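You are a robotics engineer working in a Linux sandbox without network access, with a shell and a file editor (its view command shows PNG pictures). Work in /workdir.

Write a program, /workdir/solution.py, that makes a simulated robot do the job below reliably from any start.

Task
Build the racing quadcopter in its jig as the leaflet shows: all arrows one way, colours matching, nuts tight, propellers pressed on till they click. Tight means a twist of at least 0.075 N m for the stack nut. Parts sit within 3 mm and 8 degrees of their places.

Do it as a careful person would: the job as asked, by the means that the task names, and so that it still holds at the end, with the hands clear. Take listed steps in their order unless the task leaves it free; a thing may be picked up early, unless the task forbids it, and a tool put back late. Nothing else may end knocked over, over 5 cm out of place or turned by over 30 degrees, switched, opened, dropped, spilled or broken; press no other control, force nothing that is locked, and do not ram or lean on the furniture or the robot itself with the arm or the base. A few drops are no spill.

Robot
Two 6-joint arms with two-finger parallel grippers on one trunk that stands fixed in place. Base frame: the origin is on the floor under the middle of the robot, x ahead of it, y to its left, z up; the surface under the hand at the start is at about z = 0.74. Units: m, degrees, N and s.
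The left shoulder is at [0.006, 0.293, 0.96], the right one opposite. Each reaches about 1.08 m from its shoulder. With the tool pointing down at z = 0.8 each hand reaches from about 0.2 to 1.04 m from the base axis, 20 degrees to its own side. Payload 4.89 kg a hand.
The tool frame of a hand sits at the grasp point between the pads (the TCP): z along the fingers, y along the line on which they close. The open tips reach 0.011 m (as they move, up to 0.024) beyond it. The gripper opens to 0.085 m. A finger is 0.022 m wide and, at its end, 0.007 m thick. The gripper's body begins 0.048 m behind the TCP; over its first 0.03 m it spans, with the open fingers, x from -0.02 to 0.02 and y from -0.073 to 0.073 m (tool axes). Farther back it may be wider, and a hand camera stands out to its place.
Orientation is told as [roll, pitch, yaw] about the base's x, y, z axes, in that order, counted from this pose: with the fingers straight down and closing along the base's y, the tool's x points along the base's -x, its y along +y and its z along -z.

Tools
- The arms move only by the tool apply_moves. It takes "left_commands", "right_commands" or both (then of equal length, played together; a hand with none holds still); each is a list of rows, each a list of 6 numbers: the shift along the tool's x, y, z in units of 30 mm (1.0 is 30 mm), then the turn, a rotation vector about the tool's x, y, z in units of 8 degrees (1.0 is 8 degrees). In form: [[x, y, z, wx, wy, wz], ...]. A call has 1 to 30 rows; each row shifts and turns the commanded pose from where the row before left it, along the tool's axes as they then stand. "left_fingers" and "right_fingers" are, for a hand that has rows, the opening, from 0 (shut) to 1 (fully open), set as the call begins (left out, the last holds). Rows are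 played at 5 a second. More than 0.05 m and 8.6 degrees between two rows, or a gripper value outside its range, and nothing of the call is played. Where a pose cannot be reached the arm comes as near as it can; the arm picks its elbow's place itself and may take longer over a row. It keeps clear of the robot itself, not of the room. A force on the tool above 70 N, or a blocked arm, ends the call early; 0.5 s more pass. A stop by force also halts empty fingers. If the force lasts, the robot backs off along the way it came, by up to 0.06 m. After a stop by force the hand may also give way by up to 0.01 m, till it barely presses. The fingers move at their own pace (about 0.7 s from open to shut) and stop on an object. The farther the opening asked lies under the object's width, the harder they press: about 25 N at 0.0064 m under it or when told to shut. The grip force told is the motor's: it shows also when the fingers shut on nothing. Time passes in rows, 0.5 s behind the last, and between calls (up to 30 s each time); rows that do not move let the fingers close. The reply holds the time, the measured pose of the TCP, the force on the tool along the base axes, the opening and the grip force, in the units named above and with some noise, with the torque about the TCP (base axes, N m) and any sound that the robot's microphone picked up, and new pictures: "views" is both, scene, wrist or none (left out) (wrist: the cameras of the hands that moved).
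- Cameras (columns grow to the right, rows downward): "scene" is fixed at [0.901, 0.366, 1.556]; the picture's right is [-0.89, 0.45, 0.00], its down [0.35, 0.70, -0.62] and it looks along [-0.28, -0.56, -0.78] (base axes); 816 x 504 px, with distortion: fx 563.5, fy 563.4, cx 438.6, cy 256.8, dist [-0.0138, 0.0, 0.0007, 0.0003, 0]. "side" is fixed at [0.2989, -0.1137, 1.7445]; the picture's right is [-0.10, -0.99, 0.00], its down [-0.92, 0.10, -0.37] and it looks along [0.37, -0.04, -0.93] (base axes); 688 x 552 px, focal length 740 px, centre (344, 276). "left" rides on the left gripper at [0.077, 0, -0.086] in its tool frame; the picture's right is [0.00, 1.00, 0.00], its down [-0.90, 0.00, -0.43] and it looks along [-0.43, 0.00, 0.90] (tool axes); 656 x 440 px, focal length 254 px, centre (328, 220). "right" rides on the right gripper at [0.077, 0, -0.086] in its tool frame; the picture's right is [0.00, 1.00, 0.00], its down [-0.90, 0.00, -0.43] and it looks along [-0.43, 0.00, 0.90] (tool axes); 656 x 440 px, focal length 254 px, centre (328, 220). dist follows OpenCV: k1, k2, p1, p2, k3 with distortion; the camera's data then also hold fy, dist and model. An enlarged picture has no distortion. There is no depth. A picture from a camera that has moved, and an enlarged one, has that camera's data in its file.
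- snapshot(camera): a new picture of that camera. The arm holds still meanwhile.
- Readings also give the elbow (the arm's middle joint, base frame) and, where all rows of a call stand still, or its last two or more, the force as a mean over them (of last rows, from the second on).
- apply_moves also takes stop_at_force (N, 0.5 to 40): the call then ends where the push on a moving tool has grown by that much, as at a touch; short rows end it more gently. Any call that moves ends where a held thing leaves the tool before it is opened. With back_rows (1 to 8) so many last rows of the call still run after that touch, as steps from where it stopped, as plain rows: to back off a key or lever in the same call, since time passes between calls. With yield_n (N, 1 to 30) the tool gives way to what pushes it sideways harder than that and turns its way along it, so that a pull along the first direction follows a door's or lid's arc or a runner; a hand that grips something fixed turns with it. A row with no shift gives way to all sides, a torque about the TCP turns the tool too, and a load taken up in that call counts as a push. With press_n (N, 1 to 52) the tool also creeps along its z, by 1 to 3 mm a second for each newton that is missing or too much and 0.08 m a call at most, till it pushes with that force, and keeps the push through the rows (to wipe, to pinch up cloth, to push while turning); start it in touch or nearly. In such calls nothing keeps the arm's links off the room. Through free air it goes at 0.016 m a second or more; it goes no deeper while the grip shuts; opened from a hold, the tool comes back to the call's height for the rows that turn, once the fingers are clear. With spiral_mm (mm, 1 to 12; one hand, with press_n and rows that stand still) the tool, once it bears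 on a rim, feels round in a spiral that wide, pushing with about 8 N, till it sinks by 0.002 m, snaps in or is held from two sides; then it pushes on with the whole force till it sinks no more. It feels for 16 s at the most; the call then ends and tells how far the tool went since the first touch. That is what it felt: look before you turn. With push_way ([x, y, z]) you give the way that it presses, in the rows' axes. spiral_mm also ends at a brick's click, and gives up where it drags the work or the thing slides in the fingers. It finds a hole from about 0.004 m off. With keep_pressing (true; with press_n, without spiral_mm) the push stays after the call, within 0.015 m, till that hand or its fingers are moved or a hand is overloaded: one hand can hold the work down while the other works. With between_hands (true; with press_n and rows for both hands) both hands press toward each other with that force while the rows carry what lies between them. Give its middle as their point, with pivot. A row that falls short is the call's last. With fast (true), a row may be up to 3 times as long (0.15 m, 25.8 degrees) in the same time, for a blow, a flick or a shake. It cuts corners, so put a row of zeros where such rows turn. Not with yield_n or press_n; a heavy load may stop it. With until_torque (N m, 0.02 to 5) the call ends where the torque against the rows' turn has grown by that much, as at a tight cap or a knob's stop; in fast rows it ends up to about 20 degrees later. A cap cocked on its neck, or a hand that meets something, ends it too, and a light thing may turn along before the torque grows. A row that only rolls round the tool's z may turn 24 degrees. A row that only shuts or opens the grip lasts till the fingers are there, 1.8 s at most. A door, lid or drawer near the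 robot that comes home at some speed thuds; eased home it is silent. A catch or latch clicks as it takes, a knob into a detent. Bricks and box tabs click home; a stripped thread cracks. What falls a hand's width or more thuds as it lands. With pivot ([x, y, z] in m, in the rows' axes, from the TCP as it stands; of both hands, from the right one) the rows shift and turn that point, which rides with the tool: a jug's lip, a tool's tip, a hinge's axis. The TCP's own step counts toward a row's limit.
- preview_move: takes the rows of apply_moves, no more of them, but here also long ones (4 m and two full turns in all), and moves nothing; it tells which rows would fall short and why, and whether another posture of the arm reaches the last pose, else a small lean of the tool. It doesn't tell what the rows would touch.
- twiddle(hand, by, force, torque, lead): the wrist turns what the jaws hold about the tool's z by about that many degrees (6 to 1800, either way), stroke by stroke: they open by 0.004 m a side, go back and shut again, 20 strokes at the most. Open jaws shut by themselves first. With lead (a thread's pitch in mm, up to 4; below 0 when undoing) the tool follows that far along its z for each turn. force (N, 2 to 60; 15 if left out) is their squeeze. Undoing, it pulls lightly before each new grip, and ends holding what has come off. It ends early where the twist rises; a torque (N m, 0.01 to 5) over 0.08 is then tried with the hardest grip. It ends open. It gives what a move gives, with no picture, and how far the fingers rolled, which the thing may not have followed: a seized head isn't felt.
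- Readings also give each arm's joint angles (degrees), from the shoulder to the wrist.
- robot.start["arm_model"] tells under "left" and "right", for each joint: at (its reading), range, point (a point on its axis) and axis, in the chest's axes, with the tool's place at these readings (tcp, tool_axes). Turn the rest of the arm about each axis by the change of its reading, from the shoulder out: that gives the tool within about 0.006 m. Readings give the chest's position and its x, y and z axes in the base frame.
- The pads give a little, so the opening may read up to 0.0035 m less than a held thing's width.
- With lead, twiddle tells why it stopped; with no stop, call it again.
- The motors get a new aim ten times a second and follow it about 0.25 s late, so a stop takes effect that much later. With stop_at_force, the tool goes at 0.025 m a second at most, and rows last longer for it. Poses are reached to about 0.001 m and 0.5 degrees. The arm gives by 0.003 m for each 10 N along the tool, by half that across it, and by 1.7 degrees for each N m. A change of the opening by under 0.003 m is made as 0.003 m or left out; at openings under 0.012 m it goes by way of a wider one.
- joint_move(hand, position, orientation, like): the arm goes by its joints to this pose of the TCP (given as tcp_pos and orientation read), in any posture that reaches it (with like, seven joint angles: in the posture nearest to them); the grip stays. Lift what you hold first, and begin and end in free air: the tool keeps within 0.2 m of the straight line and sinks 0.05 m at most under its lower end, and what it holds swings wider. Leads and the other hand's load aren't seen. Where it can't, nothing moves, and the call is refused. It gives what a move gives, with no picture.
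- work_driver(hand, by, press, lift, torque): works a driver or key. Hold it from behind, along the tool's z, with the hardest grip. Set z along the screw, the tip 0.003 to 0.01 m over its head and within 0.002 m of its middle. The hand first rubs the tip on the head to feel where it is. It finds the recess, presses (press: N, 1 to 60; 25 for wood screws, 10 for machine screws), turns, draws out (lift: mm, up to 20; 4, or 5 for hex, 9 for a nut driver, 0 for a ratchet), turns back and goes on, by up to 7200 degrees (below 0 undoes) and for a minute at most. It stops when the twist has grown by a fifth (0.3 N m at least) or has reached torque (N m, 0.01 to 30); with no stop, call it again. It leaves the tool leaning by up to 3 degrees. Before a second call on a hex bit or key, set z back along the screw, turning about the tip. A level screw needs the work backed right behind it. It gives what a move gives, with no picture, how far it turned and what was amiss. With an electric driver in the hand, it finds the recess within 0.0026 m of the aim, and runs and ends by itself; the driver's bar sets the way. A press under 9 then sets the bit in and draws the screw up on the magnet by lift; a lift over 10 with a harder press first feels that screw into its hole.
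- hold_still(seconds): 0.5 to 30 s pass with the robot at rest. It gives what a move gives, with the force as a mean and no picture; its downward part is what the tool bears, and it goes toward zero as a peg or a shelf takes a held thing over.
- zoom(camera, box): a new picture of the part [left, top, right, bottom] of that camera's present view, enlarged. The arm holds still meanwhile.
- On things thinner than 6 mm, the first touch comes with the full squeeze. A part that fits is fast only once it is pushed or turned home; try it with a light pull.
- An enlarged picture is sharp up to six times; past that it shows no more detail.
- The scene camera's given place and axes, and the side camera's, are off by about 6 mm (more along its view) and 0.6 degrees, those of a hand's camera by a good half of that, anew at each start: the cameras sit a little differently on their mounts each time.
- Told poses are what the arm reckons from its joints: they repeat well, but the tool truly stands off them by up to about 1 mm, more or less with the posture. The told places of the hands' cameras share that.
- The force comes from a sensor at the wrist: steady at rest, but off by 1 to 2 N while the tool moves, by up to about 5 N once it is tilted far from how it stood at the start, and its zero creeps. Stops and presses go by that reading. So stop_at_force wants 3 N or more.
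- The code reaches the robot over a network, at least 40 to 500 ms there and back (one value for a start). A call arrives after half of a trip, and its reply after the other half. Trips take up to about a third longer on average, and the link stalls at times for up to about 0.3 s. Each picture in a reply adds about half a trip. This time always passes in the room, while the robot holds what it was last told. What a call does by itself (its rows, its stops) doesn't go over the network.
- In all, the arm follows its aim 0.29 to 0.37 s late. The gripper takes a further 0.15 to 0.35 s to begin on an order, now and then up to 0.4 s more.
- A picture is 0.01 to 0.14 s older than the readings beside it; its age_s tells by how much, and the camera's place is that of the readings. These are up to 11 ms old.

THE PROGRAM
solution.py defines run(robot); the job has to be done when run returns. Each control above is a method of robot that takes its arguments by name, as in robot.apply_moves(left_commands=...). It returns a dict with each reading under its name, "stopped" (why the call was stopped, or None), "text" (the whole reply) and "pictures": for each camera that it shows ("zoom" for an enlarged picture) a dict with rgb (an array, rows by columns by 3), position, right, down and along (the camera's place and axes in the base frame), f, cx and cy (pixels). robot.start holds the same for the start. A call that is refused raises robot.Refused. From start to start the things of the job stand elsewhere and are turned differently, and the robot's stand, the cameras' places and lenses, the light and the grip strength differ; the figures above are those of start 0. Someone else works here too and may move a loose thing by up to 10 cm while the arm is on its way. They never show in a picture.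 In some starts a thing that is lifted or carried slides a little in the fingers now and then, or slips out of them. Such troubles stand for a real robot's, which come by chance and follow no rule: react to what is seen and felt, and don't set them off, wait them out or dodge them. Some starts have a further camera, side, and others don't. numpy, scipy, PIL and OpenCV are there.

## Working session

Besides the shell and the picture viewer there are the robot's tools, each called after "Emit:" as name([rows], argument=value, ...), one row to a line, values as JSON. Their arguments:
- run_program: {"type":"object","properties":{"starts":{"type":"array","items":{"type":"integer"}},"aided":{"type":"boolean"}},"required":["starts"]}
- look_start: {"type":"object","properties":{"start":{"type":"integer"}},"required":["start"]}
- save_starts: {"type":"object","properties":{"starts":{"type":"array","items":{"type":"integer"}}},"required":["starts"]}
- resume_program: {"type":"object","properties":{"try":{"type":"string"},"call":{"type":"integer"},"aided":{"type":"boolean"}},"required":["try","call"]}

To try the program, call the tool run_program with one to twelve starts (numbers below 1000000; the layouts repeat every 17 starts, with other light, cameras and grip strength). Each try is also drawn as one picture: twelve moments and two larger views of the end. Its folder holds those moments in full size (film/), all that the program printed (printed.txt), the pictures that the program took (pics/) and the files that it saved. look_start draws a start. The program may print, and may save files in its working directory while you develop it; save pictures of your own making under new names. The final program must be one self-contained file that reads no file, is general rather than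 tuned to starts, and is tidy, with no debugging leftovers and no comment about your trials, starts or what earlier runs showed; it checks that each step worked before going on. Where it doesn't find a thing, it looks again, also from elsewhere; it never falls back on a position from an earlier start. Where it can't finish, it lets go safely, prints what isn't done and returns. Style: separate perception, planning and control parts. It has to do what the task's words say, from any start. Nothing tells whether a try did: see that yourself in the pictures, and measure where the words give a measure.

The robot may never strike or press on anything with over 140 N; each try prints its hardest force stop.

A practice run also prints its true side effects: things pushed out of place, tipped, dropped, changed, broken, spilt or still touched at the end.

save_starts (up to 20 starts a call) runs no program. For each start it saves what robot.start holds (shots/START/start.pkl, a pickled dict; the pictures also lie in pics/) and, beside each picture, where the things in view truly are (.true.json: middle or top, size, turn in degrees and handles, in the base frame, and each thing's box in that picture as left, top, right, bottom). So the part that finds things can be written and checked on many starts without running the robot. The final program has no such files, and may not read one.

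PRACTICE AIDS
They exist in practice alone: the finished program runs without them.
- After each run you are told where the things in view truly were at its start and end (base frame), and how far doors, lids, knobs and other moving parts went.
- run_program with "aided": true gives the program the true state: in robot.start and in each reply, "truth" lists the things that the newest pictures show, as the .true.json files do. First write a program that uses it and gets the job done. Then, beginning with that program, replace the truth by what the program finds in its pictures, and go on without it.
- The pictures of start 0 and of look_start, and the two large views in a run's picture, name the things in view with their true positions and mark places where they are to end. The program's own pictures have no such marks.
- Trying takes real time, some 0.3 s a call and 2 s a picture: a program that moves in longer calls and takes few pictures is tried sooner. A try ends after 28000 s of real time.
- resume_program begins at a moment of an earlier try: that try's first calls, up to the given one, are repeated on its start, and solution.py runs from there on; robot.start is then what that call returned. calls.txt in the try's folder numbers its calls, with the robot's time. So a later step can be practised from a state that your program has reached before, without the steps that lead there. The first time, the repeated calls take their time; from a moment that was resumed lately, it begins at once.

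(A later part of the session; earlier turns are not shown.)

```bash
cd /workdir && cat src/25_parts.py src/45_room.py
```

```text
# ======================================================================================
# The kit: each thing's outline, its solids and how it is held, with z = 0 on its underside
# ======================================================================================

CORNERS = [(1, 1), (1, -1), (-1, -1), (-1, 1)]
SCREWS = [(20.0 * a, 20.0 * b) for a, b in CORNERS]
SCREW_TOP = 52.6
JIG_BED = 21.4
MOTOR_AT, MOTOR_TOP, SHAFT_TOP = 110.3, 22.9, 30.3

# The paints at their fullest: the logarithms of red and of blue against green.
PAINTS = {"red": (1.3, -0.1), "blue": (-0.45, 0.75), "purple": (1.1, 1.55), "orange": (0.85, -1.05),
          "green": (-0.76, -0.48), "pale green": (-0.3, -0.22), "grey": (0.07, -0.12)}

# An upright prism: a box of half sizes a and b round (x, y), grown by radius.
Solid = namedtuple("Solid", "x y a b radius foot top")
# The pads close across width at x, their tips at that height, with the hand at one of the turns.
Grip = namedtuple("Grip", "x width height turns")
ANY_TURN = tuple(range(-180, 180, 15))
Kind = namedtuple("Kind", "name colour outline solids symmetry grip")


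def block(x0, x1, half_width, foot, top):
    return Solid((x0 + x1) / 2, 0.0, (x1 - x0) / 2, half_width, 0.0, foot, top)


def drum(x, y, radius, foot, top):
    return Solid(x, y, 0.0, 0.0, radius, foot, top)


def board(foot, top):
    return Solid(0.0, 0.0, 23.0, 23.0, 4.0, foot, top)


def patch(x, y, a, b, z, shade, gap=2.0):
    return moved(rectangle(-a, a, b, z, shade, gap=gap), pose(x, y))


def board_rim(foot, top):
    return joined([moved(chain([(27, -23), (27, 23)], foot, top), pose(yaw=turn))
                   for turn in (0, 90, 180, 270)])


def jig_kind():
    pieces = [arrow(61.1, 80.9, 97.5, 4.9, 13.3, 9.0, LIGHTER)]
    for turn in (0, 180):
        pieces += [moved(line((*a, JIG_BED), (*b, JIG_BED), LIGHTER), pose(yaw=turn))
                   for a, b in (((11, -31.1), (56.2, -31.1)), ((56.2, -31.1), (56.2, -11)),
                                ((56.2, 11), (56.2, 31.1)), ((56.2, 31.1), (11, 31.1)))]
    solids = [block(-100, 100, 100, 0, 9), block(-56.2, 56.2, 31.1, 9, JIG_BED)]
    for a, b in CORNERS:
        pieces += [circle(78.1 * a, 78.1 * b, 24.1, 11.8, side=FAR, count=30),
                   circle(78.1 * a, 78.1 * b, 9.0, 11.8, side=NEAR, count=30)]
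        solids.append(drum(78.1 * a, 78.1 * b, 12, 9, 24.1))
    solids += [Solid(54.3 * sign, 0, 1.8, 8.5, 0, JIG_BED, 27) for sign in (1, -1)]
    solids += [Solid(0, 29.3 * sign, 8.5, 1.8, 0, JIG_BED, 27) for sign in (1, -1)]
    return Kind("jig", "pale green", Outline(pieces), solids, 360, None)


def bottom_plate_kind():
    rim = [[(-25, -27), (25, -27)], [(27, -25), (27, -15)], [(28, -13.8), (40, -12.8)]]
    pieces = [moved(chain(corners, 0.0, 2.6), pose(yaw=turn)) for corners in rim for turn in (0, 180)]
    pieces += [moved(chain([(27, 15), (27, 25)], 0.0, 2.6), pose(yaw=turn)) for turn in (0, 180)]
    pieces += [chain([(-28, 13.8), (-51, 12)], 0.0, 2.6), chain([(-52, 11), (-52, -11)], 0.0, 2.6),
               arrow(32.0, 39.8, 46.5, 2.0, 5.4, 25.2, LIGHTER, gap=1.0),
               rectangle(30.2, 47.4, 10.2, 25.0, side=FAR, trim=2.0),
               rectangle(-47.9, -32.9, 7.8, 11.1, side=FAR, trim=2.0)]
    pieces += [circle(x, y, SCREW_TOP, 1.45, side=FAR, count=12) for x, y in SCREWS]
    rods = [(x, y, 2.2, 8.0, 50.0) for x, y in SCREWS]
    solids = [block(-27, 27, 27, 0, 2.6), block(-52, 52, 13, 0, 2.6), block(29.5, 48, 10.6, 2.6, 25.2),
              block(48, 55, 6.5, 8, 21), block(-48, -32.5, 8, 2.6, 11.2),
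              *(drum(x, y, 2.2, 2.6, SCREW_TOP) for x, y in SCREWS)]
    return Kind("bottom plate", "grey", Outline(pieces, rods), solids, 360,
                Grip(39.0, 21.0, 9.0, (0, 180)))


def motor_face():
    marks = [moved(patch(9.3, 0, 1.96, 1.96, MOTOR_TOP, EITHER, gap=1.0), pose(MOTOR_AT, 0, 0, turn))
             for turn in range(0, 360, 60)]
    return joined([*marks, circle(MOTOR_AT, 0, MOTOR_TOP, 13.1, side=FAR, count=48)])


def motor_arm_kind(colour):
    foot = circle(MOTOR_AT, 0, 0.0, 14.8, side=NEAR, count=48)
    pieces = [circle(12.7, 0, 4.7, 2.5), circle(28.3, 0, 4.7, 2.5), motor_face(),
              chain([(92, 7.5), (9.3, 7.5), (1.8, 0), (9.3, -7.5), (92, -7.5)], 0.0, 4.7),
              rectangle(41.2, 49.0, 6.3, 8.1, LIGHTER, gap=1.2),
              Edges(*(column[foot.points[:, 0] > 99] for column in foot))]
    solids = [block(4, 100, 7.5, 0, 4.7), block(41, 49, 6.3, 4.7, 8.1),
              drum(MOTOR_AT, 0, 14.8, 0, MOTOR_TOP), drum(MOTOR_AT, 0, 2, MOTOR_TOP, SHAFT_TOP)]
    return Kind(f"{colour} motor arm", colour, Outline(pieces), solids, 360,
                Grip(MOTOR_AT, 28.0, 8.5, ANY_TURN))


def speed_controller_kind():
    pieces = [circle(x, y, 8.0, 2.72, DARKER) for x, y in SCREWS]
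    pieces += [arrow(-9.0, 5.35, 17.0, 3.4, 9.4, 8.0, DARKER),
               rectangle(-27.1, 27.1, 27.1, 8.0, side=FAR, trim=4.0)]
    pieces += [patch(0, y, 13.05, 0.55, 8.0, DARKER, gap=4.0) for y in (-24.05, -18.05, 18.05, 24.05)]
    return Kind("speed controller", "grey", Outline(pieces), [board(0, 8)], 360,
                Grip(0.0, 54.0, 1.0, (0, 90, 180, -90)))


def flight_controller_kind():
    pieces = [circle(x, y, 2.0, 2.77) for x, y in SCREWS]
    pieces += [arrow(-9.7, 0.8, 9.7, 2.64, 7.2, 11.7, LIGHTER, gap=1.0), board_rim(0.0, 2.0)]
    return Kind("flight controller", "green", Outline(pieces),
                [board(0, 2), block(-12, 12, 12, 2, 11.7), block(-28.5, -23, 4.5, 2, 5.2)], 360,
                Grip(0.0, 24.0, 3.6, (0, 90, 180, -90)))


def top_plate_kind():
    pieces = [circle(x, y, 15.1, 2.7, DARKER) for x, y in SCREWS]
    pieces += [arrow(-14.1, 1.4, 14.3, 3.78, 10.3, 15.1, LIGHTER),
               rectangle(-27.05, 27.05, 27.05, 15.1, side=FAR, trim=4.0)]
    return Kind("top plate", "orange", Outline(pieces), [board(0, 15.1)], 360,
                Grip(0.0, 54.0, 2.0, (0, 90, 180, -90)))


def sleeve_kind():
    pieces = [circle(0, 0, 12.0, 2.75, DARKER, count=32), circle(0, 0, 11.9, 6.05, side=FAR, count=32),
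              circle(0, 0, 0.1, 6.15, side=NEAR, count=24)]
    return Kind("spacer sleeve", "grey", Outline(pieces, [(0, 0, 6.2, 1.0, 11.0)]),
                [drum(0, 0, 6.2, 0, 12)], 0, Grip(0.0, 12.4, 1.8, ANY_TURN))


def nut_kind():
    pieces = [circle(0, 0, 13.0, 2.73, DARKER, count=32), circle(0, 0, 13.0, 7.62, side=FAR, count=40),
              circle(0, 0, 2.8, 7.8, side=NEAR, count=24)]
    return Kind("stack nut", "purple", Outline(pieces, [(0, 0, 7.83, 4.0, 11.0)]),
                [drum(0, 0, 7.9, 0, 13)], 0, Grip(0.0, 15.7, 3.0, ANY_TURN))


def propeller_kind(colour, twist):
    blade = [(10, 3.55, 2.8), (16, 4.95, 3.05), (24, 7.2, 3.55), (32, 7.65, 3.3), (40, 7.2, 2.7),
             (48, 5.85, 1.85), (54, 3.95, 1.15), (57, 1.6, 0.5)]
    rim = [(x, -y, 6.2 - twist * z) for x, y, z in blade] \
        + [(x, y, 6.2 + twist * z) for x, y, z in reversed(blade)]
    pieces = [moved(line(a, b), pose(yaw=turn)) for a, b in zip(rim, rim[1:]) for turn in (0, 180)]
    pieces.append(circle(0, 0, 12.4, 7.9, count=48))
    solids = [drum(0, 0, 8, 0, 12.4), Solid(0, 0, 50, 0.5, 7, 2.5, 10)]
    return Kind(f"{colour} propeller", colour, Outline(pieces), solids, 180,
                Grip(0.0, 15.9, 2.5, (0, 180)))


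JIG = jig_kind()
BOTTOM_PLATE = bottom_plate_kind()
MOTOR_ARM = {colour: motor_arm_kind(colour) for colour in ("red", "blue")}
SPEED_CONTROLLER = speed_controller_kind()
SLEEVE = sleeve_kind()
FLIGHT_CONTROLLER = flight_controller_kind()
TOP_PLATE = top_plate_kind()
NUT = nut_kind()
PROPELLER = {"red": propeller_kind("red", 1), "blue": propeller_kind("blue", -1)}
PARTS = [BOTTOM_PLATE, *MOTOR_ARM.values(), SPEED_CONTROLLER, SLEEVE, FLIGHT_CONTROLLER, TOP_PLATE,
         NUT, *PROPELLER.values()]


def blinds_of(kind, frame):
    """The thing's solids as boxes that hide what lies behind them."""
    return [(frame @ pose(s.x, s.y, (s.foot + s.top) / 2),
             np.array([s.a + s.radius, s.b + s.radius, (s.top - s.foot) / 2])) for s in kind.solids]


def extent_of(kind, frame, margin=0.0):
    """The corners of the thing's solids, grown sideways by the margin."""
    return apply(frame, [(s.x + i * (s.a + s.radius + margin), s.y + j * (s.b + s.radius + margin), z)
                         for s in kind.solids for i, j in CORNERS for z in (s.foot, s.top)])


def skin_of(kind):
    """Points all over the thing's solids, in its own axes."""
    return np.concatenate([apply(frame, skin([(np.zeros(3), half)], 8.0))
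                           for frame, half in blinds_of(kind, np.eye(4))])


def beside(solid, points):
    """How far points, given in the thing's axes, lie to the side of one of its solids."""
    x, y = np.abs(points[..., 0] - solid.x) - solid.a, np.abs(points[..., 1] - solid.y) - solid.b
    return np.hypot(np.maximum(x, 0), np.maximum(y, 0)) - solid.radius


def core_of(kind):
    """The solid in which the largest circle fits, and that circle's radius."""
    solid = max(kind.solids, key=lambda s: min(s.a, s.b) + s.radius)
    return solid, min(solid.a, solid.b) + solid.radius


class Thing:
    """A thing of some kind at its place; merit tells how well it matched the pictures."""

    def __init__(self, kind, frame, merit=1.0, tint=(0.0, 0.0), fixed=False):
        self.kind, self.frame, self.merit, self.tint, self.fixed = kind, frame, merit, tint, fixed

    @property
    def middle(self):
        return apply(self.frame, [core_of(self.kind)[0].x, 0.0, 0.0])

    def extent(self, margin=0.0):
        return extent_of(self.kind, self.frame, margin)

    def covers(self, point):
        local = apply(inverse(self.frame), point)
        return any(beside(solid, local) < 3.0 for solid in self.kind.solids)
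# ======================================================================================
# Perception: the room, with its tall things, its walls and what lies on the table
# ======================================================================================

def tall_points(first, second, table):
    """Points on things well above the table, from two pictures taken side by side."""
    lens = np.array([[first.f, 0, first.centre[0]], [0, first.f, first.centre[1]], [0, 0, 1]])
    between = inverse(first.frame) @ second.frame
    greys = [cv2.cvtColor(view.rgb, cv2.COLOR_RGB2GRAY) for view in (first, second)]
    greys[1] = cv2.warpPerspective(greys[1], lens @ between[:3, :3] @ np.linalg.inv(lens),
                                   greys[1].shape[::-1], borderMode=cv2.BORDER_REPLICATE)
    span = 80
    matcher = cv2.StereoSGBM_create(0, span, 5, 200, 1600, 1, 31, 15, 300, 1)
    padded = [np.pad(grey, ((0, 0), (span, 0)), "edge") for grey in greys]
    shift = matcher.compute(*padded)[:, span:] / 16.0
    light = np.log(cv2.GaussianBlur(greys[0].astype(np.float32), (0, 0), 1.0) + 20.0)
    rows, columns = np.nonzero((np.abs(np.gradient(light, axis=1)) > 0.035) & (shift > 8.0))
    depth = first.f * between[0, 3] / shift[rows, columns]
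    flat = (np.stack([columns, rows], 1) - first.centre) / first.f
    points = apply(first.frame, np.column_stack([flat * depth[:, None], depth]))
    return points[(points[:, 2] > table + 40.0) & (depth < 750.0) & first.shows(points)
                  & second.shows(points)]


def table_edges(view, table):
    """The long lines at which the bare table steps into shade: each an outward normal and offset."""
    light = np.log(view.blurred(0.7).mean(-1) + 10.0)
    slope = np.dstack(np.gradient(light)[::-1])
    sharp = cv2.Canny(*(np.int16(1000 * slope[..., axis]) for axis in (0, 1)), 35, 60,
                      L2gradient=True) > 0
    pixels, darker = np.argwhere(sharp)[:, ::-1], -unit(slope[sharp])
    inside = np.clip(np.round(pixels - 6 * darker), 0, PICTURE_SIZE - 1).astype(int)
    eye = view.frame[:2, 3]
    points = view.on_level(pixels, table)
    outward = (darker * (pixels - view.project([*eye, table]))).sum(1) > 0
    sharp[sharp] = keep = bare_table(view)[inside[:, 1], inside[:, 0]] & outward \
        & view.shows(points) & (np.linalg.norm(points[:, :2] - eye, axis=1) < 1200.0)
    lines = cv2.HoughLines(sharp.astype(np.uint8), 1.5, math.radians(0.25), 80)
    edges = []
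    for rho, theta in [] if lines is None else lines[:30, 0]:
        across = np.array([math.cos(theta), math.sin(theta)])
        chosen = points[keep & (np.abs(pixels @ across - rho) < 1.5) & (np.abs(darker @ across) > 0.9), :2]
        if len(chosen) > 80:
            along, normal = np.linalg.svd(chosen - chosen.mean(0), full_matrices=False)[2]
            normal = normal * np.sign((chosen.mean(0) - eye) @ normal)
            if 10.0 * len(np.unique(chosen @ along // 10.0)) > 300.0:
                edges.append((normal, float(chosen.mean(0) @ normal)))
    return edges


def disc(radius):
    size = 2 * round(radius / Room.CELL) + 1
    return cv2.getStructuringElement(cv2.MORPH_ELLIPSE, (size, size))


def large_patches(mask, area):
    _, labels, sizes, _ = cv2.connectedComponentsWithStats(mask.astype(np.uint8))
    return (labels > 0) & (sizes[labels, cv2.CC_STAT_AREA] * Room.CELL ** 2 > area)


class Room:
    """The known things, the walls, and a map of how high everything else stands."""

    CELL = 3.0
    CORNER, SHAPE = np.array([0.0, -1200.0]), (500, 700)
    STRANGE_HEIGHT = 40.0       # what is allowed for things that are no parts and not tall

    def __init__(self, table):
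        self.table = table
        self.things, self.walls = [], []
        self.tall = np.zeros(self.SHAPE, np.float32)
        self.strange = np.zeros(self.SHAPE, bool)
        self.seen = np.zeros(self.SHAPE, bool)
        self.places = self.CORNER + self.CELL * np.dstack(np.indices(self.SHAPE))
        self._heights = {}

    def cells(self, points):
        index = np.round((points[..., :2] - self.CORNER) / self.CELL).astype(int)
        index = np.clip(index, 0, np.array(self.SHAPE) - 1)
        return index[..., 0], index[..., 1]

    def add_relief(self, first, second):
        """Takes in the tall things and the walls that a pair of pictures shows."""
        points = tall_points(first, second, self.table)
        relief = np.zeros(self.SHAPE, np.float32)
        np.maximum.at(relief, self.cells(points), points[:, 2] - self.table)
        relief *= large_patches(cv2.dilate(relief, disc(6)) > 0, 5000.0)
        points = points[relief[self.cells(points)] > 0]
        relief = cv2.dilate(cv2.morphologyEx(relief, cv2.MORPH_CLOSE, disc(30)), disc(9))
        self.tall = np.maximum(self.tall, relief)
        for normal, offset in table_edges(first, self.table) + table_edges(second, self.table):
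            if offset > 0 and np.sum(points[:, :2] @ normal > offset + 20.0) <= 0.02 * len(points):
                self.walls.append((normal, offset))
        self._heights = {}

    def update(self, views):
        """Takes in what lies on the table as these pictures show it."""
        bare = [bare_table(view) for view in views]
        found = [thing for view, ground in zip(views, bare)
                 for thing in search(view, PARTS, self.table, ground)]
        self.things = [thing for thing in self.things if thing.fixed
                       or not any(view.shows(thing.extent(4.0)).all() for view in views)]
        for thing in sorted(found, key=lambda thing: -thing.merit):
            if not any(old.covers(thing.middle) or thing.covers(old.middle) for old in self.things):
                self.things.append(thing)
        points = np.dstack([self.places, np.full(self.SHAPE, self.table)])
        shown, explained = np.zeros((2, *self.SHAPE), bool)
        for view, ground in zip(views, bare):
            pixels = view.project(points)
            inside = ((pixels > 0) & (pixels < PICTURE_SIZE - 1)).all(-1)
            inside[inside] = view.shows(points[inside])
            columns, rows = np.round(pixels[inside]).astype(int).T
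            explained[inside] |= (ground | silhouettes(view, self.things, 4.0))[rows, columns]
            shown |= inside
        self.strange[shown] = large_patches(shown & ~explained, 70.0)[shown]
        self.seen |= shown
        self._heights = {}

    def heights(self, margin):
        if margin not in self._heights:
            heights = np.maximum(self.tall, self.strange * np.float32(self.STRANGE_HEIGHT))
            self._heights[margin] = cv2.dilate(heights, disc(margin))
        return self._heights[margin]

    def headroom(self, points, margin, without=None):
        """How far the points stay above everything that is within margin to their sides."""
        least = (points[:, 2] - self.table - self.heights(margin)[self.cells(points)]).min()
        low = points[points[:, 2] < self.table + 90.0 + least]
        for thing in self.things:
            if thing is not without:
                near = low[np.hypot(*(low[:, :2] - thing.frame[:2, 3]).T) < 150.0 + margin]
                local = apply(inverse(thing.frame), near)
                for solid in thing.kind.solids if len(local) else ():
                    over = local[beside(solid, local) < margin, 2]
                    least = min(least, over.min(initial=np.inf) - solid.top)
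        return float(least)

    def wall_gap(self, points):
        return min((offset - (points[:, :2] @ normal).max() for normal, offset in self.walls),
                   default=np.inf)
```

```bash
cd /workdir && cat src/50_plan.py src/60_hand.py
```

```text
# ======================================================================================
# Planning: the leaflet's steps, and where a hand looks, grasps and travels
# ======================================================================================

GRASP_GAP, RELEASE_GAP = 8.0, 6.0       # how much wider than a part the fingers open
WALL_GAP = 25.0
TRAVEL_MARGIN, TRAVEL_HEIGHT = 9.0, 36.0
FREE_VIEW = 9.0                         # the angle from the fingers' way that they hide least

# A part's place, in the axes of the thing that carries it (an index into the seats, or None for
# the jig). Its underside has to come down from the height entry to get there.
Seat = namedtuple("Seat", "kind carrier frame entry")
# The hand's pose in a part's axes, and the turn about the upright at which the part is put down.
Grasp = namedtuple("Grasp", "frame turn")


def leaflet_seats():
    """Every part's seat, in the order of the leaflet's steps."""
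    def on_screws(kind, x, y, z, yaw=0.0):
        return Seat(kind, 0, pose(x, y, z, yaw), SCREW_TOP - z)

    arms = [("red", 45), ("blue", -45), ("red", -135), ("blue", 135)]
    crosswise = [SCREWS[index] for index in (0, 2, 1, 3)]
    return [Seat(BOTTOM_PLATE, None, pose(z=JIG_BED), 6.0),
            *(on_screws(MOTOR_ARM[colour], 0, 0, 2.9, yaw) for colour, yaw in arms),
            on_screws(SPEED_CONTROLLER, 0, 0, 8.2),
            *(on_screws(SLEEVE, x, y, 16.5) for x, y in SCREWS),
            on_screws(FLIGHT_CONTROLLER, 0, 0, 28.7),
            on_screws(TOP_PLATE, 0, 0, 30.8),
            *(on_screws(NUT, x, y, 46.1) for x, y in crosswise),
            *(Seat(PROPELLER[colour], 1 + index, pose(MOTOR_AT, 0, MOTOR_TOP + 1.2, 90),
                   SHAFT_TOP - MOTOR_TOP - 1.2) for index, (colour, _) in enumerate(arms))]


def body_points(arm, frame, opening):
    return np.concatenate([apply(frame, hand_skin(round(opening))), arm.links(frame)])


def spacing(room, arm, frame, opening, without=None):
    """How well the hand fits in at this pose: the room to its sides (mm), or zero."""
    if not arm.reaches(frame, 12.0):
        return 0.0
    points = body_points(arm, frame, opening)
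    if room.wall_gap(points) < WALL_GAP:
        return 0.0
    return next((margin for margin in (6.0, 4.0, 2.5, 1.2)
                 if room.headroom(points, margin, without) > 0.3), 0.0)


def route(room, arm, start, goal, points):
    """Poses from start to goal that lift the points, given in the hand's axes, over what is between."""
    frames = [start, *arm.path(start, goal, 30.0)]
    lowest = []
    for frame in frames:
        body = np.concatenate([apply(frame, points), arm.links(frame)])
        lowest.append(frame[2, 3] + max(TRAVEL_MARGIN - room.headroom(body, TRAVEL_MARGIN),
                                        room.table + TRAVEL_HEIGHT - body[:, 2].min()))
    return [raised(frame, max(0.0, max(lowest[max(index - 1, 0):index + 2]) - frame[2, 3]))
            for index, frame in enumerate(frames)]


def eye_pose(eye, target, yaw):
    """The hand's pose with its camera at eye and the target in the free part of its picture."""
    ahead, _, down = apply(inverse(pose(*eye, yaw)), target)
    lean = FREE_VIEW - math.degrees(math.atan2(ahead, -down))
    return pose(*eye, yaw) @ leaning(lean) @ pose(*-CAMERA[:3, 3])


def is_open(room, arm, frame):
    """Whether the arm reaches this pose and has plenty of room there."""
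    points = body_points(arm, frame, FULL_OPENING)
    return arm.reaches(frame, 12.0) and room.wall_gap(points) > 2 * WALL_GAP \
        and room.headroom(points, 24.0) > 24.0


def viewpoint(room, arm, target, height):
    """A pose from which the camera looks down on the target, as steeply as there is room for."""
    above = np.asarray(target, float) + [0.0, 0.0, height]
    home = np.array([520.0, 0.6 * arm.base[1], room.table + 450.0])
    frames = (eye_pose(above + share * (home - above), target, 0.0) for share in np.linspace(0, 1, 21))
    return next((frame for frame in frames if is_open(room, arm, frame)), eye_pose(home, target, 0.0))


def grasp_frame(grip, turn, lean=0.0):
    height = max(grip.height, 11.0 * abs(math.sin(math.radians(lean))) + 1.0)
    return pose(grip.x, 0.0, height, turn) @ leaning(lean) @ pose(z=tip_depth(grip.width))


def plan_fitting(room, arm, thing, spot, place):
    """The best upright grasp with which a part can be taken from a spot and fitted, or None."""
    grip, symmetry = thing.kind.grip, thing.kind.symmetry
    takes, puts = {}, {}
    for turn in grip.turns:
        take, put = spot @ grasp_frame(grip, turn), place @ grasp_frame(grip, turn)
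        view_distance = apart(put @ CAMERA, place)
        if view_distance < 135.0:
            takes[turn] = (spacing(room, arm, take, grip.width + GRASP_GAP, thing), arm.roll(take))
            puts[turn] = (spacing(room, arm, put, grip.width + RELEASE_GAP, thing), arm.roll(put),
                          view_distance)
    options = [(math.log(takes[a][0] * puts[b][0]) - puts[b][2] / 150.0
                - (abs(takes[a][1] - puts[b][1]) + abs(puts[b][1])) / 600.0, a, b)
               for a in takes for b in puts
               if takes[a][0] and puts[b][0] and (not symmetry or (a - b) % symmetry == 0)]
    if not options:
        return None
    _, a, b = max(options)
    return Grasp(grasp_frame(grip, a), b - a)


def free_spots(room, arm, thing):
    """Poses on the bare table within the arm's easy reach at which a part would have room all round."""
    clear = cv2.erode((room.seen & ~room.strange).astype(np.uint8), disc(45)) > 0
    places = room.places[::6, ::6][clear[::6, ::6]]
    points = skin_of(thing.kind)
    for x, y in sorted(places, key=lambda place: np.hypot(*(place - thing.middle[:2]))):
        upright = pose(x, y, room.table + 30.0)
        if arm.spare(upright) > 30.0 and room.wall_gap(arm.links(upright)) > 2 * WALL_GAP:
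            for turn in (0, 45, -45, 90, -90) if thing.kind.symmetry else (0,):
                spot = pose(x, y, room.table, yaw_of(thing.frame) + turn) @ pose(-thing.kind.grip.x)
                if room.headroom(apply(spot, points), 21.0, thing) > -0.5:
                    yield spot


def plan_shift(room, arms, thing, place):
    """How to move a part to a spot from which the first arm can fit it: arm, grasp and spot."""
    grip = thing.kind.grip
    opening = grip.width + GRASP_GAP
    grasps = []
    for lean in (0, 10, -10, 20, -20, 30, -30, 40):
        for arm in arms:
            for turn in grip.turns:
                frame = grasp_frame(grip, turn, lean)
                room_there = spacing(room, arm, thing.frame @ frame, opening, thing)
                if room_there:
                    grasps.append((abs(lean) / 20.0 + (arm is not arms[0]) * 0.6 - math.log(room_there)
                                   + abs(arm.roll(thing.frame @ frame)) / 400.0, arm, frame))
    grasps.sort(key=lambda grasp: grasp[0])
    for spot in free_spots(room, arms[0], thing) if grasps else ():
        if plan_fitting(room, arms[0], thing, spot, place):
            for _, arm, frame in grasps[:6]:
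                if spacing(room, arm, spot @ frame, opening, thing) >= 4.0:
                    return arm, frame, spot
    return None
# ======================================================================================
# Control: moving a hand and taking its pictures
# ======================================================================================

class Trouble(Exception):
    """The job cannot go on."""


class Slip(Exception):
    """A part has left the fingers."""


# A part in the fingers, and its pose in the hand's axes.
Load = namedtuple("Load", "thing frame")


class Link:
    """The robot and its latest readings."""

    def __init__(self, robot):
        self.robot = robot
        self.readings = dict(robot.start)

    def call(self, name, **arguments):
        try:
            reply = getattr(self.robot, name)(**arguments)
        except self.robot.Refused as refusal:
            raise Trouble(f"{name} was refused: {refusal}") from refusal
        self.readings.update(reply)
        return reply


class Hand:
    """One hand. Its pose has z up along the fingers and its camera on the side of -x."""

    def __init__(self, link, side, room):
        self.link, self.side, self.room = link, side, room
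        self.arm = Arm(link.readings["arm_model"][side], link.readings["chest position"])
        self.aim = self.pose
        self.load = None
        self.correction = np.eye(4)
        self.table_tint = None

    def reading(self, name):
        return self.link.readings[f"{self.side}_{name}"]

    @property
    def pose(self):
        result = pose(*(1000.0 * np.asarray(self.reading("tcp_pos"))))
        result[:3, :3] = Rotation.from_euler("xyz", self.reading("orientation"), True).as_matrix()
        return result

    @property
    def width(self):
        return 1000.0 * self.reading("grip_width")

    def play(self, steps, opening=None, **options):
        """Plays steps, given in the hand's axes, as one call."""
        options[f"{self.side}_commands"] = [(step * ROW_UNITS).tolist() for step in steps]
        if opening is not None:
            options[f"{self.side}_fingers"] = float(np.clip(opening / FULL_OPENING, 0.0, 1.0))
        reply = self.link.call("apply_moves", **options)
        for step in steps:
            self.aim = self.aim @ nudge(step)
        error = step_of(inverse(self.aim) @ self.pose)
        self.aim = self.aim @ nudge(error if reply["stopped"] or np.abs(error).max() > 1.5 else error / 2)
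        self.check_load(reply)
        return reply

    def check_load(self, reply):
        if self.load and (self.width < 0.5 * self.load.thing.kind.grip.width
                          or "left the tool" in (reply["stopped"] or "")):
            thing, frame = self.load
            thing.frame, self.load = self.pose @ frame, None
            raise Slip(thing)

    def move(self, *goals, opening=None, stride=40.0, **options):
        """Goes through the goals in straight lines. Returns why it was stopped, or None."""
        steps, last = [], self.aim
        for goal in goals:
            for point in self.arm.path(last, goal, stride):
                steps.append(step_of(inverse(last) @ point))
                last = point
        for first in range(0, len(steps), MOST_ROWS):
            reply = self.play(steps[first:first + MOST_ROWS], opening, **options)
            opening = None
            if reply["stopped"]:
                return reply["stopped"]
        return None

    def travel(self, goal, opening=None):
        """Rises, crosses over whatever is in the way, and sinks to the goal."""
        points = hand_skin(round(max(self.width, opening or 0.0)))
        if self.load:
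            points = np.concatenate([points, apply(self.load.frame, skin_of(self.load.thing.kind))])
        way = route(self.room, self.arm, self.aim, goal, points)
        if way[0][2, 3] > self.aim[2, 3] + 3.0:
            self.move(way[0], stride=20.0)
        stopped = self.move(*way[1:], opening=opening)
        if not stopped and way[-1][2, 3] > goal[2, 3] + 0.5:
            stopped = self.move(goal, stride=20.0)
        if stopped:
            raise Trouble(f"the {self.side} arm was stopped on its way: {stopped}")

    def settle(self, goal, point):
        """Comes down to the goal until a point, given in the hand's axes, is well over its place."""
        for attempt in range(4):
            self.move(*([raised(goal, 4.0)] if attempt else []), goal, stride=10.0)
            if np.hypot(*(apply(self.pose, point) - apply(goal, point))[:2]) < 0.45:
                return

    def lower(self, goal, force):
        """Sinks to the goal unless it meets that much force first. Tells whether it did."""
        return bool(self.move(goal, stride=4.0, stop_at_force=force))

    def set_fingers(self, opening):
        self.play([np.zeros(6)] * 4, opening)

    def look(self, points=None):
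        """A picture, enlarged as far as still shows all the points."""
        width, height = PICTURE_SIZE
        box = [0.0, 0.0, float(width), float(height)]
        if points is not None:
            seen = apply(inverse(self.pose @ CAMERA @ self.correction), points)
            pixels = FOCAL_LENGTH * seen[:, :2] / np.maximum(seen[:, 2:], 10.0) + PICTURE_SIZE / 2
            low, high = np.clip([pixels.min(0), pixels.max(0)], 0, PICTURE_SIZE)
            half = PICTURE_SIZE / 2 * np.clip(((high - low) / PICTURE_SIZE).max(), 1 / 6, 1)
            middle = np.clip((low + high) / 2, half, PICTURE_SIZE - half)
            box = [float(edge) for edge in (*(middle - half), *(middle + half))]
        if box[2] - box[0] > 0.95 * width:
            picture = self.link.call("snapshot", camera=self.side)["pictures"][self.side]
        else:
            picture = self.link.call("zoom", camera=self.side, box=box)["pictures"]["zoom"]
        return View(picture, self.pose[:3, 3], self.correction, self.width, self.table_tint)
```

```bash
cd /workdir && cat src/70_scout.py src/80_build.py
```

```text
# ======================================================================================
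# Control: getting to know the table
# ======================================================================================

NOMINAL_TABLE = 740.0
TILE_ROWS, TILE_COLUMNS = (400.0, 600.0, 800.0, 1000.0), (-620.0, -300.0, 20.0, 320.0)
TILE_HALF, TILE_HEIGHT = (145.0, 215.0), 420.0


class Scout:
    """Looks over the table with both hands, one at a time, and keeps the room up to date."""

    def __init__(self, link):
        self.room = Room(NOMINAL_TABLE)
        self.right, self.left = (Hand(link, side, self.room) for side in ("right", "left"))
        self.jig = None

    def rest_pose(self, hand):
        return pose(400.0, hand.arm.base[1], self.room.table + 360.0)

    def park(self, hand):
        if np.linalg.norm(hand.aim[:3, 3] - self.rest_pose(hand)[:3, 3]) > 10.0:
            hand.travel(self.rest_pose(hand), FULL_OPENING)

    def use(self, hand):
        """Makes room for a hand by parking the other."""
        self.park(self.left if hand is self.right else self.right)
        return hand

    def begin(self):
        for hand in (self.left, self.right):
            hand.move(raised(hand.aim, max(0.0, self.rest_pose(hand)[2, 3] - hand.aim[2, 3])))
        self.map_relief(self.use(self.right), 560.0, -330.0)
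        self.find_jig()
        self.feel_height()
        self.calibrate_camera(self.right)
        views = self.tile_views(self.right, 0.0)
        self.map_relief(self.use(self.left), 620.0, 200.0)
        self.calibrate_camera(self.left)
        self.room.update(views + self.tile_views(self.left, 0.0))

    def map_relief(self, hand, x, y):
        table = self.room.table
        frame = eye_pose((x, y, table + 450.0), (x + 340.0, y, table + 120.0), 0.0)
        pair = []
        for aside in (-20.0, 20.0):
            hand.move(frame @ pose(y=aside), opening=FULL_OPENING)
            pair.append(hand.look())
        hand.travel(viewpoint(self.room, hand.arm, (x, y, table), TILE_HEIGHT))
        hand.table_tint = commonest_tint([hand.look(self.tile(x, y, 250.0, 300.0))])
        for view in pair:
            view.table_tint = hand.table_tint
        self.room.add_relief(*pair)

    def tile(self, x, y, half_x, half_y):
        return [(x + i * half_x, y + j * half_y, self.room.table) for i, j in CORNERS]

    def look_down(self, hand, x, y, half, height):
        hand.travel(viewpoint(self.room, hand.arm, (x, y, self.room.table), height), FULL_OPENING)
        return hand.look(self.tile(x, y, *half))

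    def find_jig(self):
        for x, y in ((650, -200), (650, -400), (650, 0), (500, -200), (800, -200), (500, -400), (500, 0)):
            view = self.look_down(self.right, x, y, (220.0, 300.0), 450.0)
            found = search(view, [JIG], self.room.table, bare_table(view))
            self.jig = max(found, key=lambda thing: thing.merit, default=None)
            if self.jig and self.jig.merit > 0.8:
                self.jig.fixed = True
                self.room.things.append(self.jig)
                return
        raise Trouble("the jig was not found")

    def feel_height(self):
        """Touches the jig's bed, which tells how high the table stands in the arm's reckoning."""
        hand, reach = self.right, JIG_BED + tip_depth(0.0)
        touch = pose(*self.jig.frame[:3, 3]) @ pose(z=reach)
        hand.travel(raised(touch, 25.0), 0.0)
        if not hand.lower(raised(touch, -20.0), 4.0):
            raise Trouble("the jig's bed was not felt")
        self.room.table = hand.pose[2, 3] - reach
        self.jig.frame = levelled(self.jig.frame, self.room.table)

    def calibrate_camera(self, hand):
        middle, heading = raised(self.jig.frame, 15.0)[:3, 3], hand.arm.heading(self.jig.frame)
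        views = []
        for yaw, lean in ((-140, 0), (-70, -20), (0, 15), (70, -20), (140, 0)):
            frames = (pose(*middle, heading + yaw) @ leaning(share * lean) @ pose(17.0, 0.0, height)
                      for height in (155.0, 200.0, 250.0) for share in (1.0, 0.5, 0.0))
            frame = next((frame for frame in frames if is_open(self.room, hand.arm, frame)), None)
            if frame is not None:
                hand.travel(frame, FULL_OPENING)
                views.append(hand.look(self.jig.extent()))
        correction, jig_frame, share = calibrate(views, self.jig.frame)
        if len(views) < 3 or share < 0.7:
            raise Trouble(f"the {hand.side} camera could not be calibrated on the jig")
        hand.correction = correction
        if hand is self.right:
            self.jig.frame = jig_frame

    def tile_views(self, hand, shift):
        """Pictures of that half of the table which is on the hand's side."""
        views = []
        for index, y in enumerate(TILE_COLUMNS[:2] if hand is self.right else TILE_COLUMNS[2:]):
            for x in TILE_ROWS[::-1] if index else TILE_ROWS:
                middle = np.array([[x - shift, y - 1.5 * shift]])
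                if self.room.wall_gap(middle) > -60.0:
                    views.append(self.look_down(hand, *middle[0], TILE_HALF, TILE_HEIGHT))
        return views

    def survey(self, shift):
        self.room.update([view for hand in (self.left, self.right)
                          for view in self.tile_views(self.use(hand), shift)])

    def look_around(self, hand, point):
        """Looks anew at what lies within a hand's breadth or so of a point."""
        self.room.update([self.look_down(hand, point[0] + ahead, point[1], (135.0, 200.0), 300.0)
                          for ahead in (-60.0, 60.0)])
# ======================================================================================
# Control: taking the parts and fitting them
# ======================================================================================

SURE_SHARE = 0.7            # of an outline that has to meet edges for a part to count as seen
FINE_REACHES = (2.0, 1.2, 0.8, 0.5, 0.4)
NUT_TORQUE, NUT_PITCH, NUT_TRAVEL = 0.1, 0.8, 4.6
PRESS_FORCE = 26.0


class Builder:
    """Fills the seats one after the other."""

    def __init__(self, link):
        self.link = link
        self.scout = Scout(link)
        self.room, self.hand = self.scout.room, self.scout.right
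        self.seats = leaflet_seats()
        self.fitted = {}

    def build(self):
        self.scout.begin()
        for index in range(len(self.seats)):
            self.fill(index)

    def carrier(self, seat):
        return self.scout.jig if seat.carrier is None else self.fitted[seat.carrier]

    def place(self, seat):
        return self.carrier(seat).frame @ seat.frame

    def blinds(self, without):
        """The boxes of all things but one, as far as they may hide that one."""
        things = [thing for thing in self.room.things if thing.fixed and thing.kind is not JIG]
        boxes = [blind for thing in things if thing is not without
                 for blind in blinds_of(thing.kind, thing.frame)]
        load = self.hand.load
        return boxes + (blinds_of(load.thing.kind, self.hand.pose @ load.frame) if load else [])

    def fill(self, index):
        seat = self.seats[index]
        for _ in range(12):
            try:
                turn = self.fetch(seat)
                if turn is None:
                    continue
                thing = self.put_on(seat, turn)
            except Slip as slip:
                thing = slip.args[0]
            if self.sits(thing, seat):
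                self.fitted[index] = thing
                return
            self.scout.look_around(self.hand, thing.middle)
        raise Trouble(f"the {seat.kind.name} could not be fitted")

    def candidates(self, kind):
        """The loose parts of a kind, the surest and nearest first."""
        for shift in (None, 70.0, 0.0):
            if shift is not None:
                self.scout.survey(shift)
            things = [thing for thing in self.room.things if thing.kind is kind and not thing.fixed]
            if things:
                sure = min(0.76, max(thing.merit for thing in things))
                return sorted((thing for thing in things if thing.merit >= sure),
                              key=lambda thing: apart(thing.frame, self.scout.jig.frame))
        raise Trouble(f"no {kind.name} was found")

    def fetch(self, seat):
        """Takes a part for the seat, and tells the turn at which to put it on.

        Tells None where it first had to look again or to move a part within reach."""
        things, place = self.candidates(seat.kind), self.place(seat)
        for thing in things:
            grasp = plan_fitting(self.room, self.hand.arm, thing, thing.frame, place)
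            if grasp:
                return grasp.turn if self.take(self.scout.use(self.hand), thing, grasp.frame) else None
        for thing in things:
            shift = plan_shift(self.room, (self.hand.arm, self.scout.left.arm), thing, place)
            if shift:
                arm, frame, spot = shift
                hand = self.scout.use(self.hand if arm is self.hand.arm else self.scout.left)
                if self.take(hand, thing, frame):
                    self.put_down(hand, spot)
                return None
        raise Trouble(f"no way was found to take a {seat.kind.name}")

    def confirm(self, hand, thing):
        """Measures a loose part from close by. Tells whether it is as the plan took it to be."""
        kind, planned = thing.kind, thing.frame
        view = hand.look(thing.extent(12.0))
        fit = refine([view], kind.outline, planned, [5, 5, 0.05, 0, 0, 5 if kind.symmetry else 0],
                     (7.0, 5.0, 3.0, *FINE_REACHES), about=(kind.grip.x, 0, 0))
        note("CONFIRM", kind.name, inverse(planned) @ fit.frame, fit)
        if fit.share < SURE_SHARE:
            self.room.things.remove(thing)
            self.scout.look_around(hand, thing.middle)
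            return False
        thing.frame, thing.merit = fit.frame, 1.0
        thing.tint = (thing.tint + paint_of(view, kind, fit.frame)) / 2
        if kind in MOTOR_ARM.values():
            thing.kind = min(MOTOR_ARM.values(), key=lambda twin: paint_error(thing.tint, twin.colour))
        return thing.kind is kind

    def take(self, hand, thing, grasp):
        """Closes the fingers on a loose part. Tells whether they hold it."""
        grip = thing.kind.grip
        hand.travel(raised(thing.frame @ grasp, 55.0), grip.width + GRASP_GAP)
        if not self.confirm(hand, thing):
            return False
        goal = thing.frame @ grasp
        hand.move(raised(goal, core_of(thing.kind)[0].top + 4.0 if thing.kind is not BOTTOM_PLATE else 22.0),
                  stride=20.0)
        hand.lower(goal, 5.0)
        if hand.pose[2, 3] < goal[2, 3] + 2.0:
            hand.set_fingers(0.0)
            if -4.5 < hand.width - grip.width < 2.0:
                self.room.things.remove(thing)
                hand.load = Load(thing, inverse(hand.pose) @ thing.frame)
                turn = 2.0 if thing.kind.symmetry else 0.0
                self.measure_load(hand, hand.look(thing.extent(5.0)), [1.5, 1.5, 0.05, 0, 0, turn])
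                return True
            hand.set_fingers(grip.width + GRASP_GAP)
        hand.move(raised(hand.aim, 40.0))
        self.scout.look_around(hand, thing.middle)
        return False

    def measure_load(self, hand, view, spread, reaches=FINE_REACHES):
        thing, frame = hand.load
        fit = refine([view], thing.kind.outline, view.hand @ frame, spread, reaches,
                     about=(thing.kind.grip.x, 0.0, thing.kind.grip.height + 4.0))
        note("HELD", thing.kind.name, inverse(view.hand @ frame) @ fit.frame, fit)
        if fit.share > 0.5:
            hand.load = Load(thing, inverse(view.hand) @ fit.frame)

    def let_go(self, hand, thing):
        """Opens the fingers and lifts them off the part."""
        if hand.load:
            thing.frame, hand.load = hand.pose @ hand.load.frame, None
        hand.set_fingers(max(hand.width, thing.kind.grip.width + RELEASE_GAP))
        hand.move(raised(hand.aim, 55.0), stride=15.0)

    def put_down(self, hand, spot):
        thing, goal = hand.load.thing, spot @ inverse(hand.load.frame)
        hand.travel(raised(goal, 12.0))
        hand.lower(raised(goal, -3.0), 4.0)
        self.let_go(hand, thing)
        thing.frame = levelled(thing.frame, self.room.table)
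        self.room.things.append(thing)

    def measure_carrier(self, view, seat):
        carrier = self.carrier(seat)
        fit = refine([view], carrier.kind.outline, carrier.frame, [1, 1, 0.3, 0, 0, 0.7], FINE_REACHES,
                     self.blinds(carrier), about=seat.frame[:3, 3])
        note("TARGET", carrier.kind.name, inverse(carrier.frame @ seat.frame) @ fit.frame @ seat.frame, fit)
        if fit.share > 0.5:
            carrier.frame = fit.frame

    def surroundings(self, seat):
        """Points that a picture should take in for the seat's carrier to be measured."""
        if seat.carrier == 0:
            return apply(self.carrier(seat).frame, [(x, y, z) for x, y in SCREWS for z in (35.0, 56.0)])
        if seat.carrier is None:
            return apply(self.place(seat), [(60.0 * a, 35.0 * b, 0.0) for a, b in CORNERS])
        return apply(self.place(seat), [(17.0 * a, 17.0 * b, 0.0) for a, b in CORNERS])

    def put_on(self, seat, turn):
        """Brings the part in the hand onto its seat, makes it fast and lets go."""
        hand, kind, thing = self.hand, seat.kind, self.hand.load.thing

        def goal():
            return self.place(seat) @ pose(yaw=turn) @ inverse(hand.load.frame)

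        for attempt in range(4):
            hover = raised(goal(), seat.entry + 14.0)
            if attempt:
                hand.move(raised(hand.aim, hover[2, 3] - hand.aim[2, 3]), stride=8.0)
            else:
                hand.travel(hover)
            held = extent_of(kind, hand.pose @ hand.load.frame, 2.0)
            view = hand.look(np.concatenate([held, self.surroundings(seat)]))
            turns = [1.0, 2.0, 1.0] if kind.symmetry else [0, 0, 0]
            self.measure_load(hand, view, [0.3, 0.3, 4.0, *turns], (5.0, 3.0, *FINE_REACHES))
            self.measure_carrier(view, seat)
            hole = (28.3, 0.0, 0.0) if kind in MOTOR_ARM.values() else (0.0, 0.0, 0.0)
            hand.settle(raised(goal(), seat.entry + 3.0), apply(hand.load.frame, hole))
            hand.lower(raised(goal(), -3.0), 4.0 if kind is NUT else 8.0)
            short = hand.pose[2, 3] - goal()[2, 3]
            note("DEPTH", kind.name, inverse(goal()) @ hand.pose)
            if short < (NUT_TRAVEL + 1.0 if kind is NUT else 2.5):
                if kind is NUT:
                    self.tighten(self.place(seat))
                elif kind in PROPELLER.values():
                    self.press_home()
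                self.let_go(hand, thing)
                return thing
        raise Trouble(f"the {kind.name} does not go onto its seat")

    def tighten(self, place):
        hand = self.hand
        hand.load.thing.frame, hand.load = place, None
        for _ in range(6):
            reply = self.link.call("twiddle", hand=hand.side, by=720, force=15, torque=NUT_TORQUE,
                                   lead=NUT_PITCH)
            hand.aim = hand.pose
            if "torque" in (reply["stopped"] or ""):
                return
            hand.move(pose(*place[:2, 3], hand.aim[2, 3], yaw_of(hand.aim)))
        raise Trouble("a stack nut does not get tight")

    def press_home(self):
        hand = self.hand
        reply = hand.play([np.zeros(6)] * 8, press_n=PRESS_FORCE)
        hand.play([np.array([0, 0, 0.3 * PRESS_FORCE, 0, 0, 0])])
        hand.aim = hand.pose
        if "heard" not in reply["text"]:
            raise Trouble("a propeller did not click")

    def sits(self, thing, seat):
        """Whether the picture shows the part on its seat."""
        kind, place = seat.kind, self.place(seat)
        if kind.symmetry == 180:
            place = place @ pose(yaw=180 * round(yaw_of(inverse(place) @ thing.frame) / 180))
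        view = self.hand.look(np.concatenate([extent_of(kind, place, 6.0), self.surroundings(seat)]))
        spread = [1, 1, 2, 1, 1, 1.5] if kind.symmetry else [0.3, 0.3, 3, 0, 0, 0]
        fit = refine([view], kind.outline, place, spread, (3.0, *FINE_REACHES), about=(kind.grip.x, 0, 0))
        note("SEAT", kind.name, inverse(place) @ fit.frame, fit)
        if fit.share < 0.5 or np.abs(step_of(inverse(place) @ fit.frame)).max() > 2.5:
            return False
        thing.frame, thing.fixed = levelled(fit.frame, place[2, 3]), True
        self.room.things.append(thing)
        return True


def run(robot):
    builder = Builder(Link(robot))
    try:
        builder.build()
    except Trouble as trouble:
        print(f"Not finished: {trouble}.")
    builder.scout.park(builder.hand)
```

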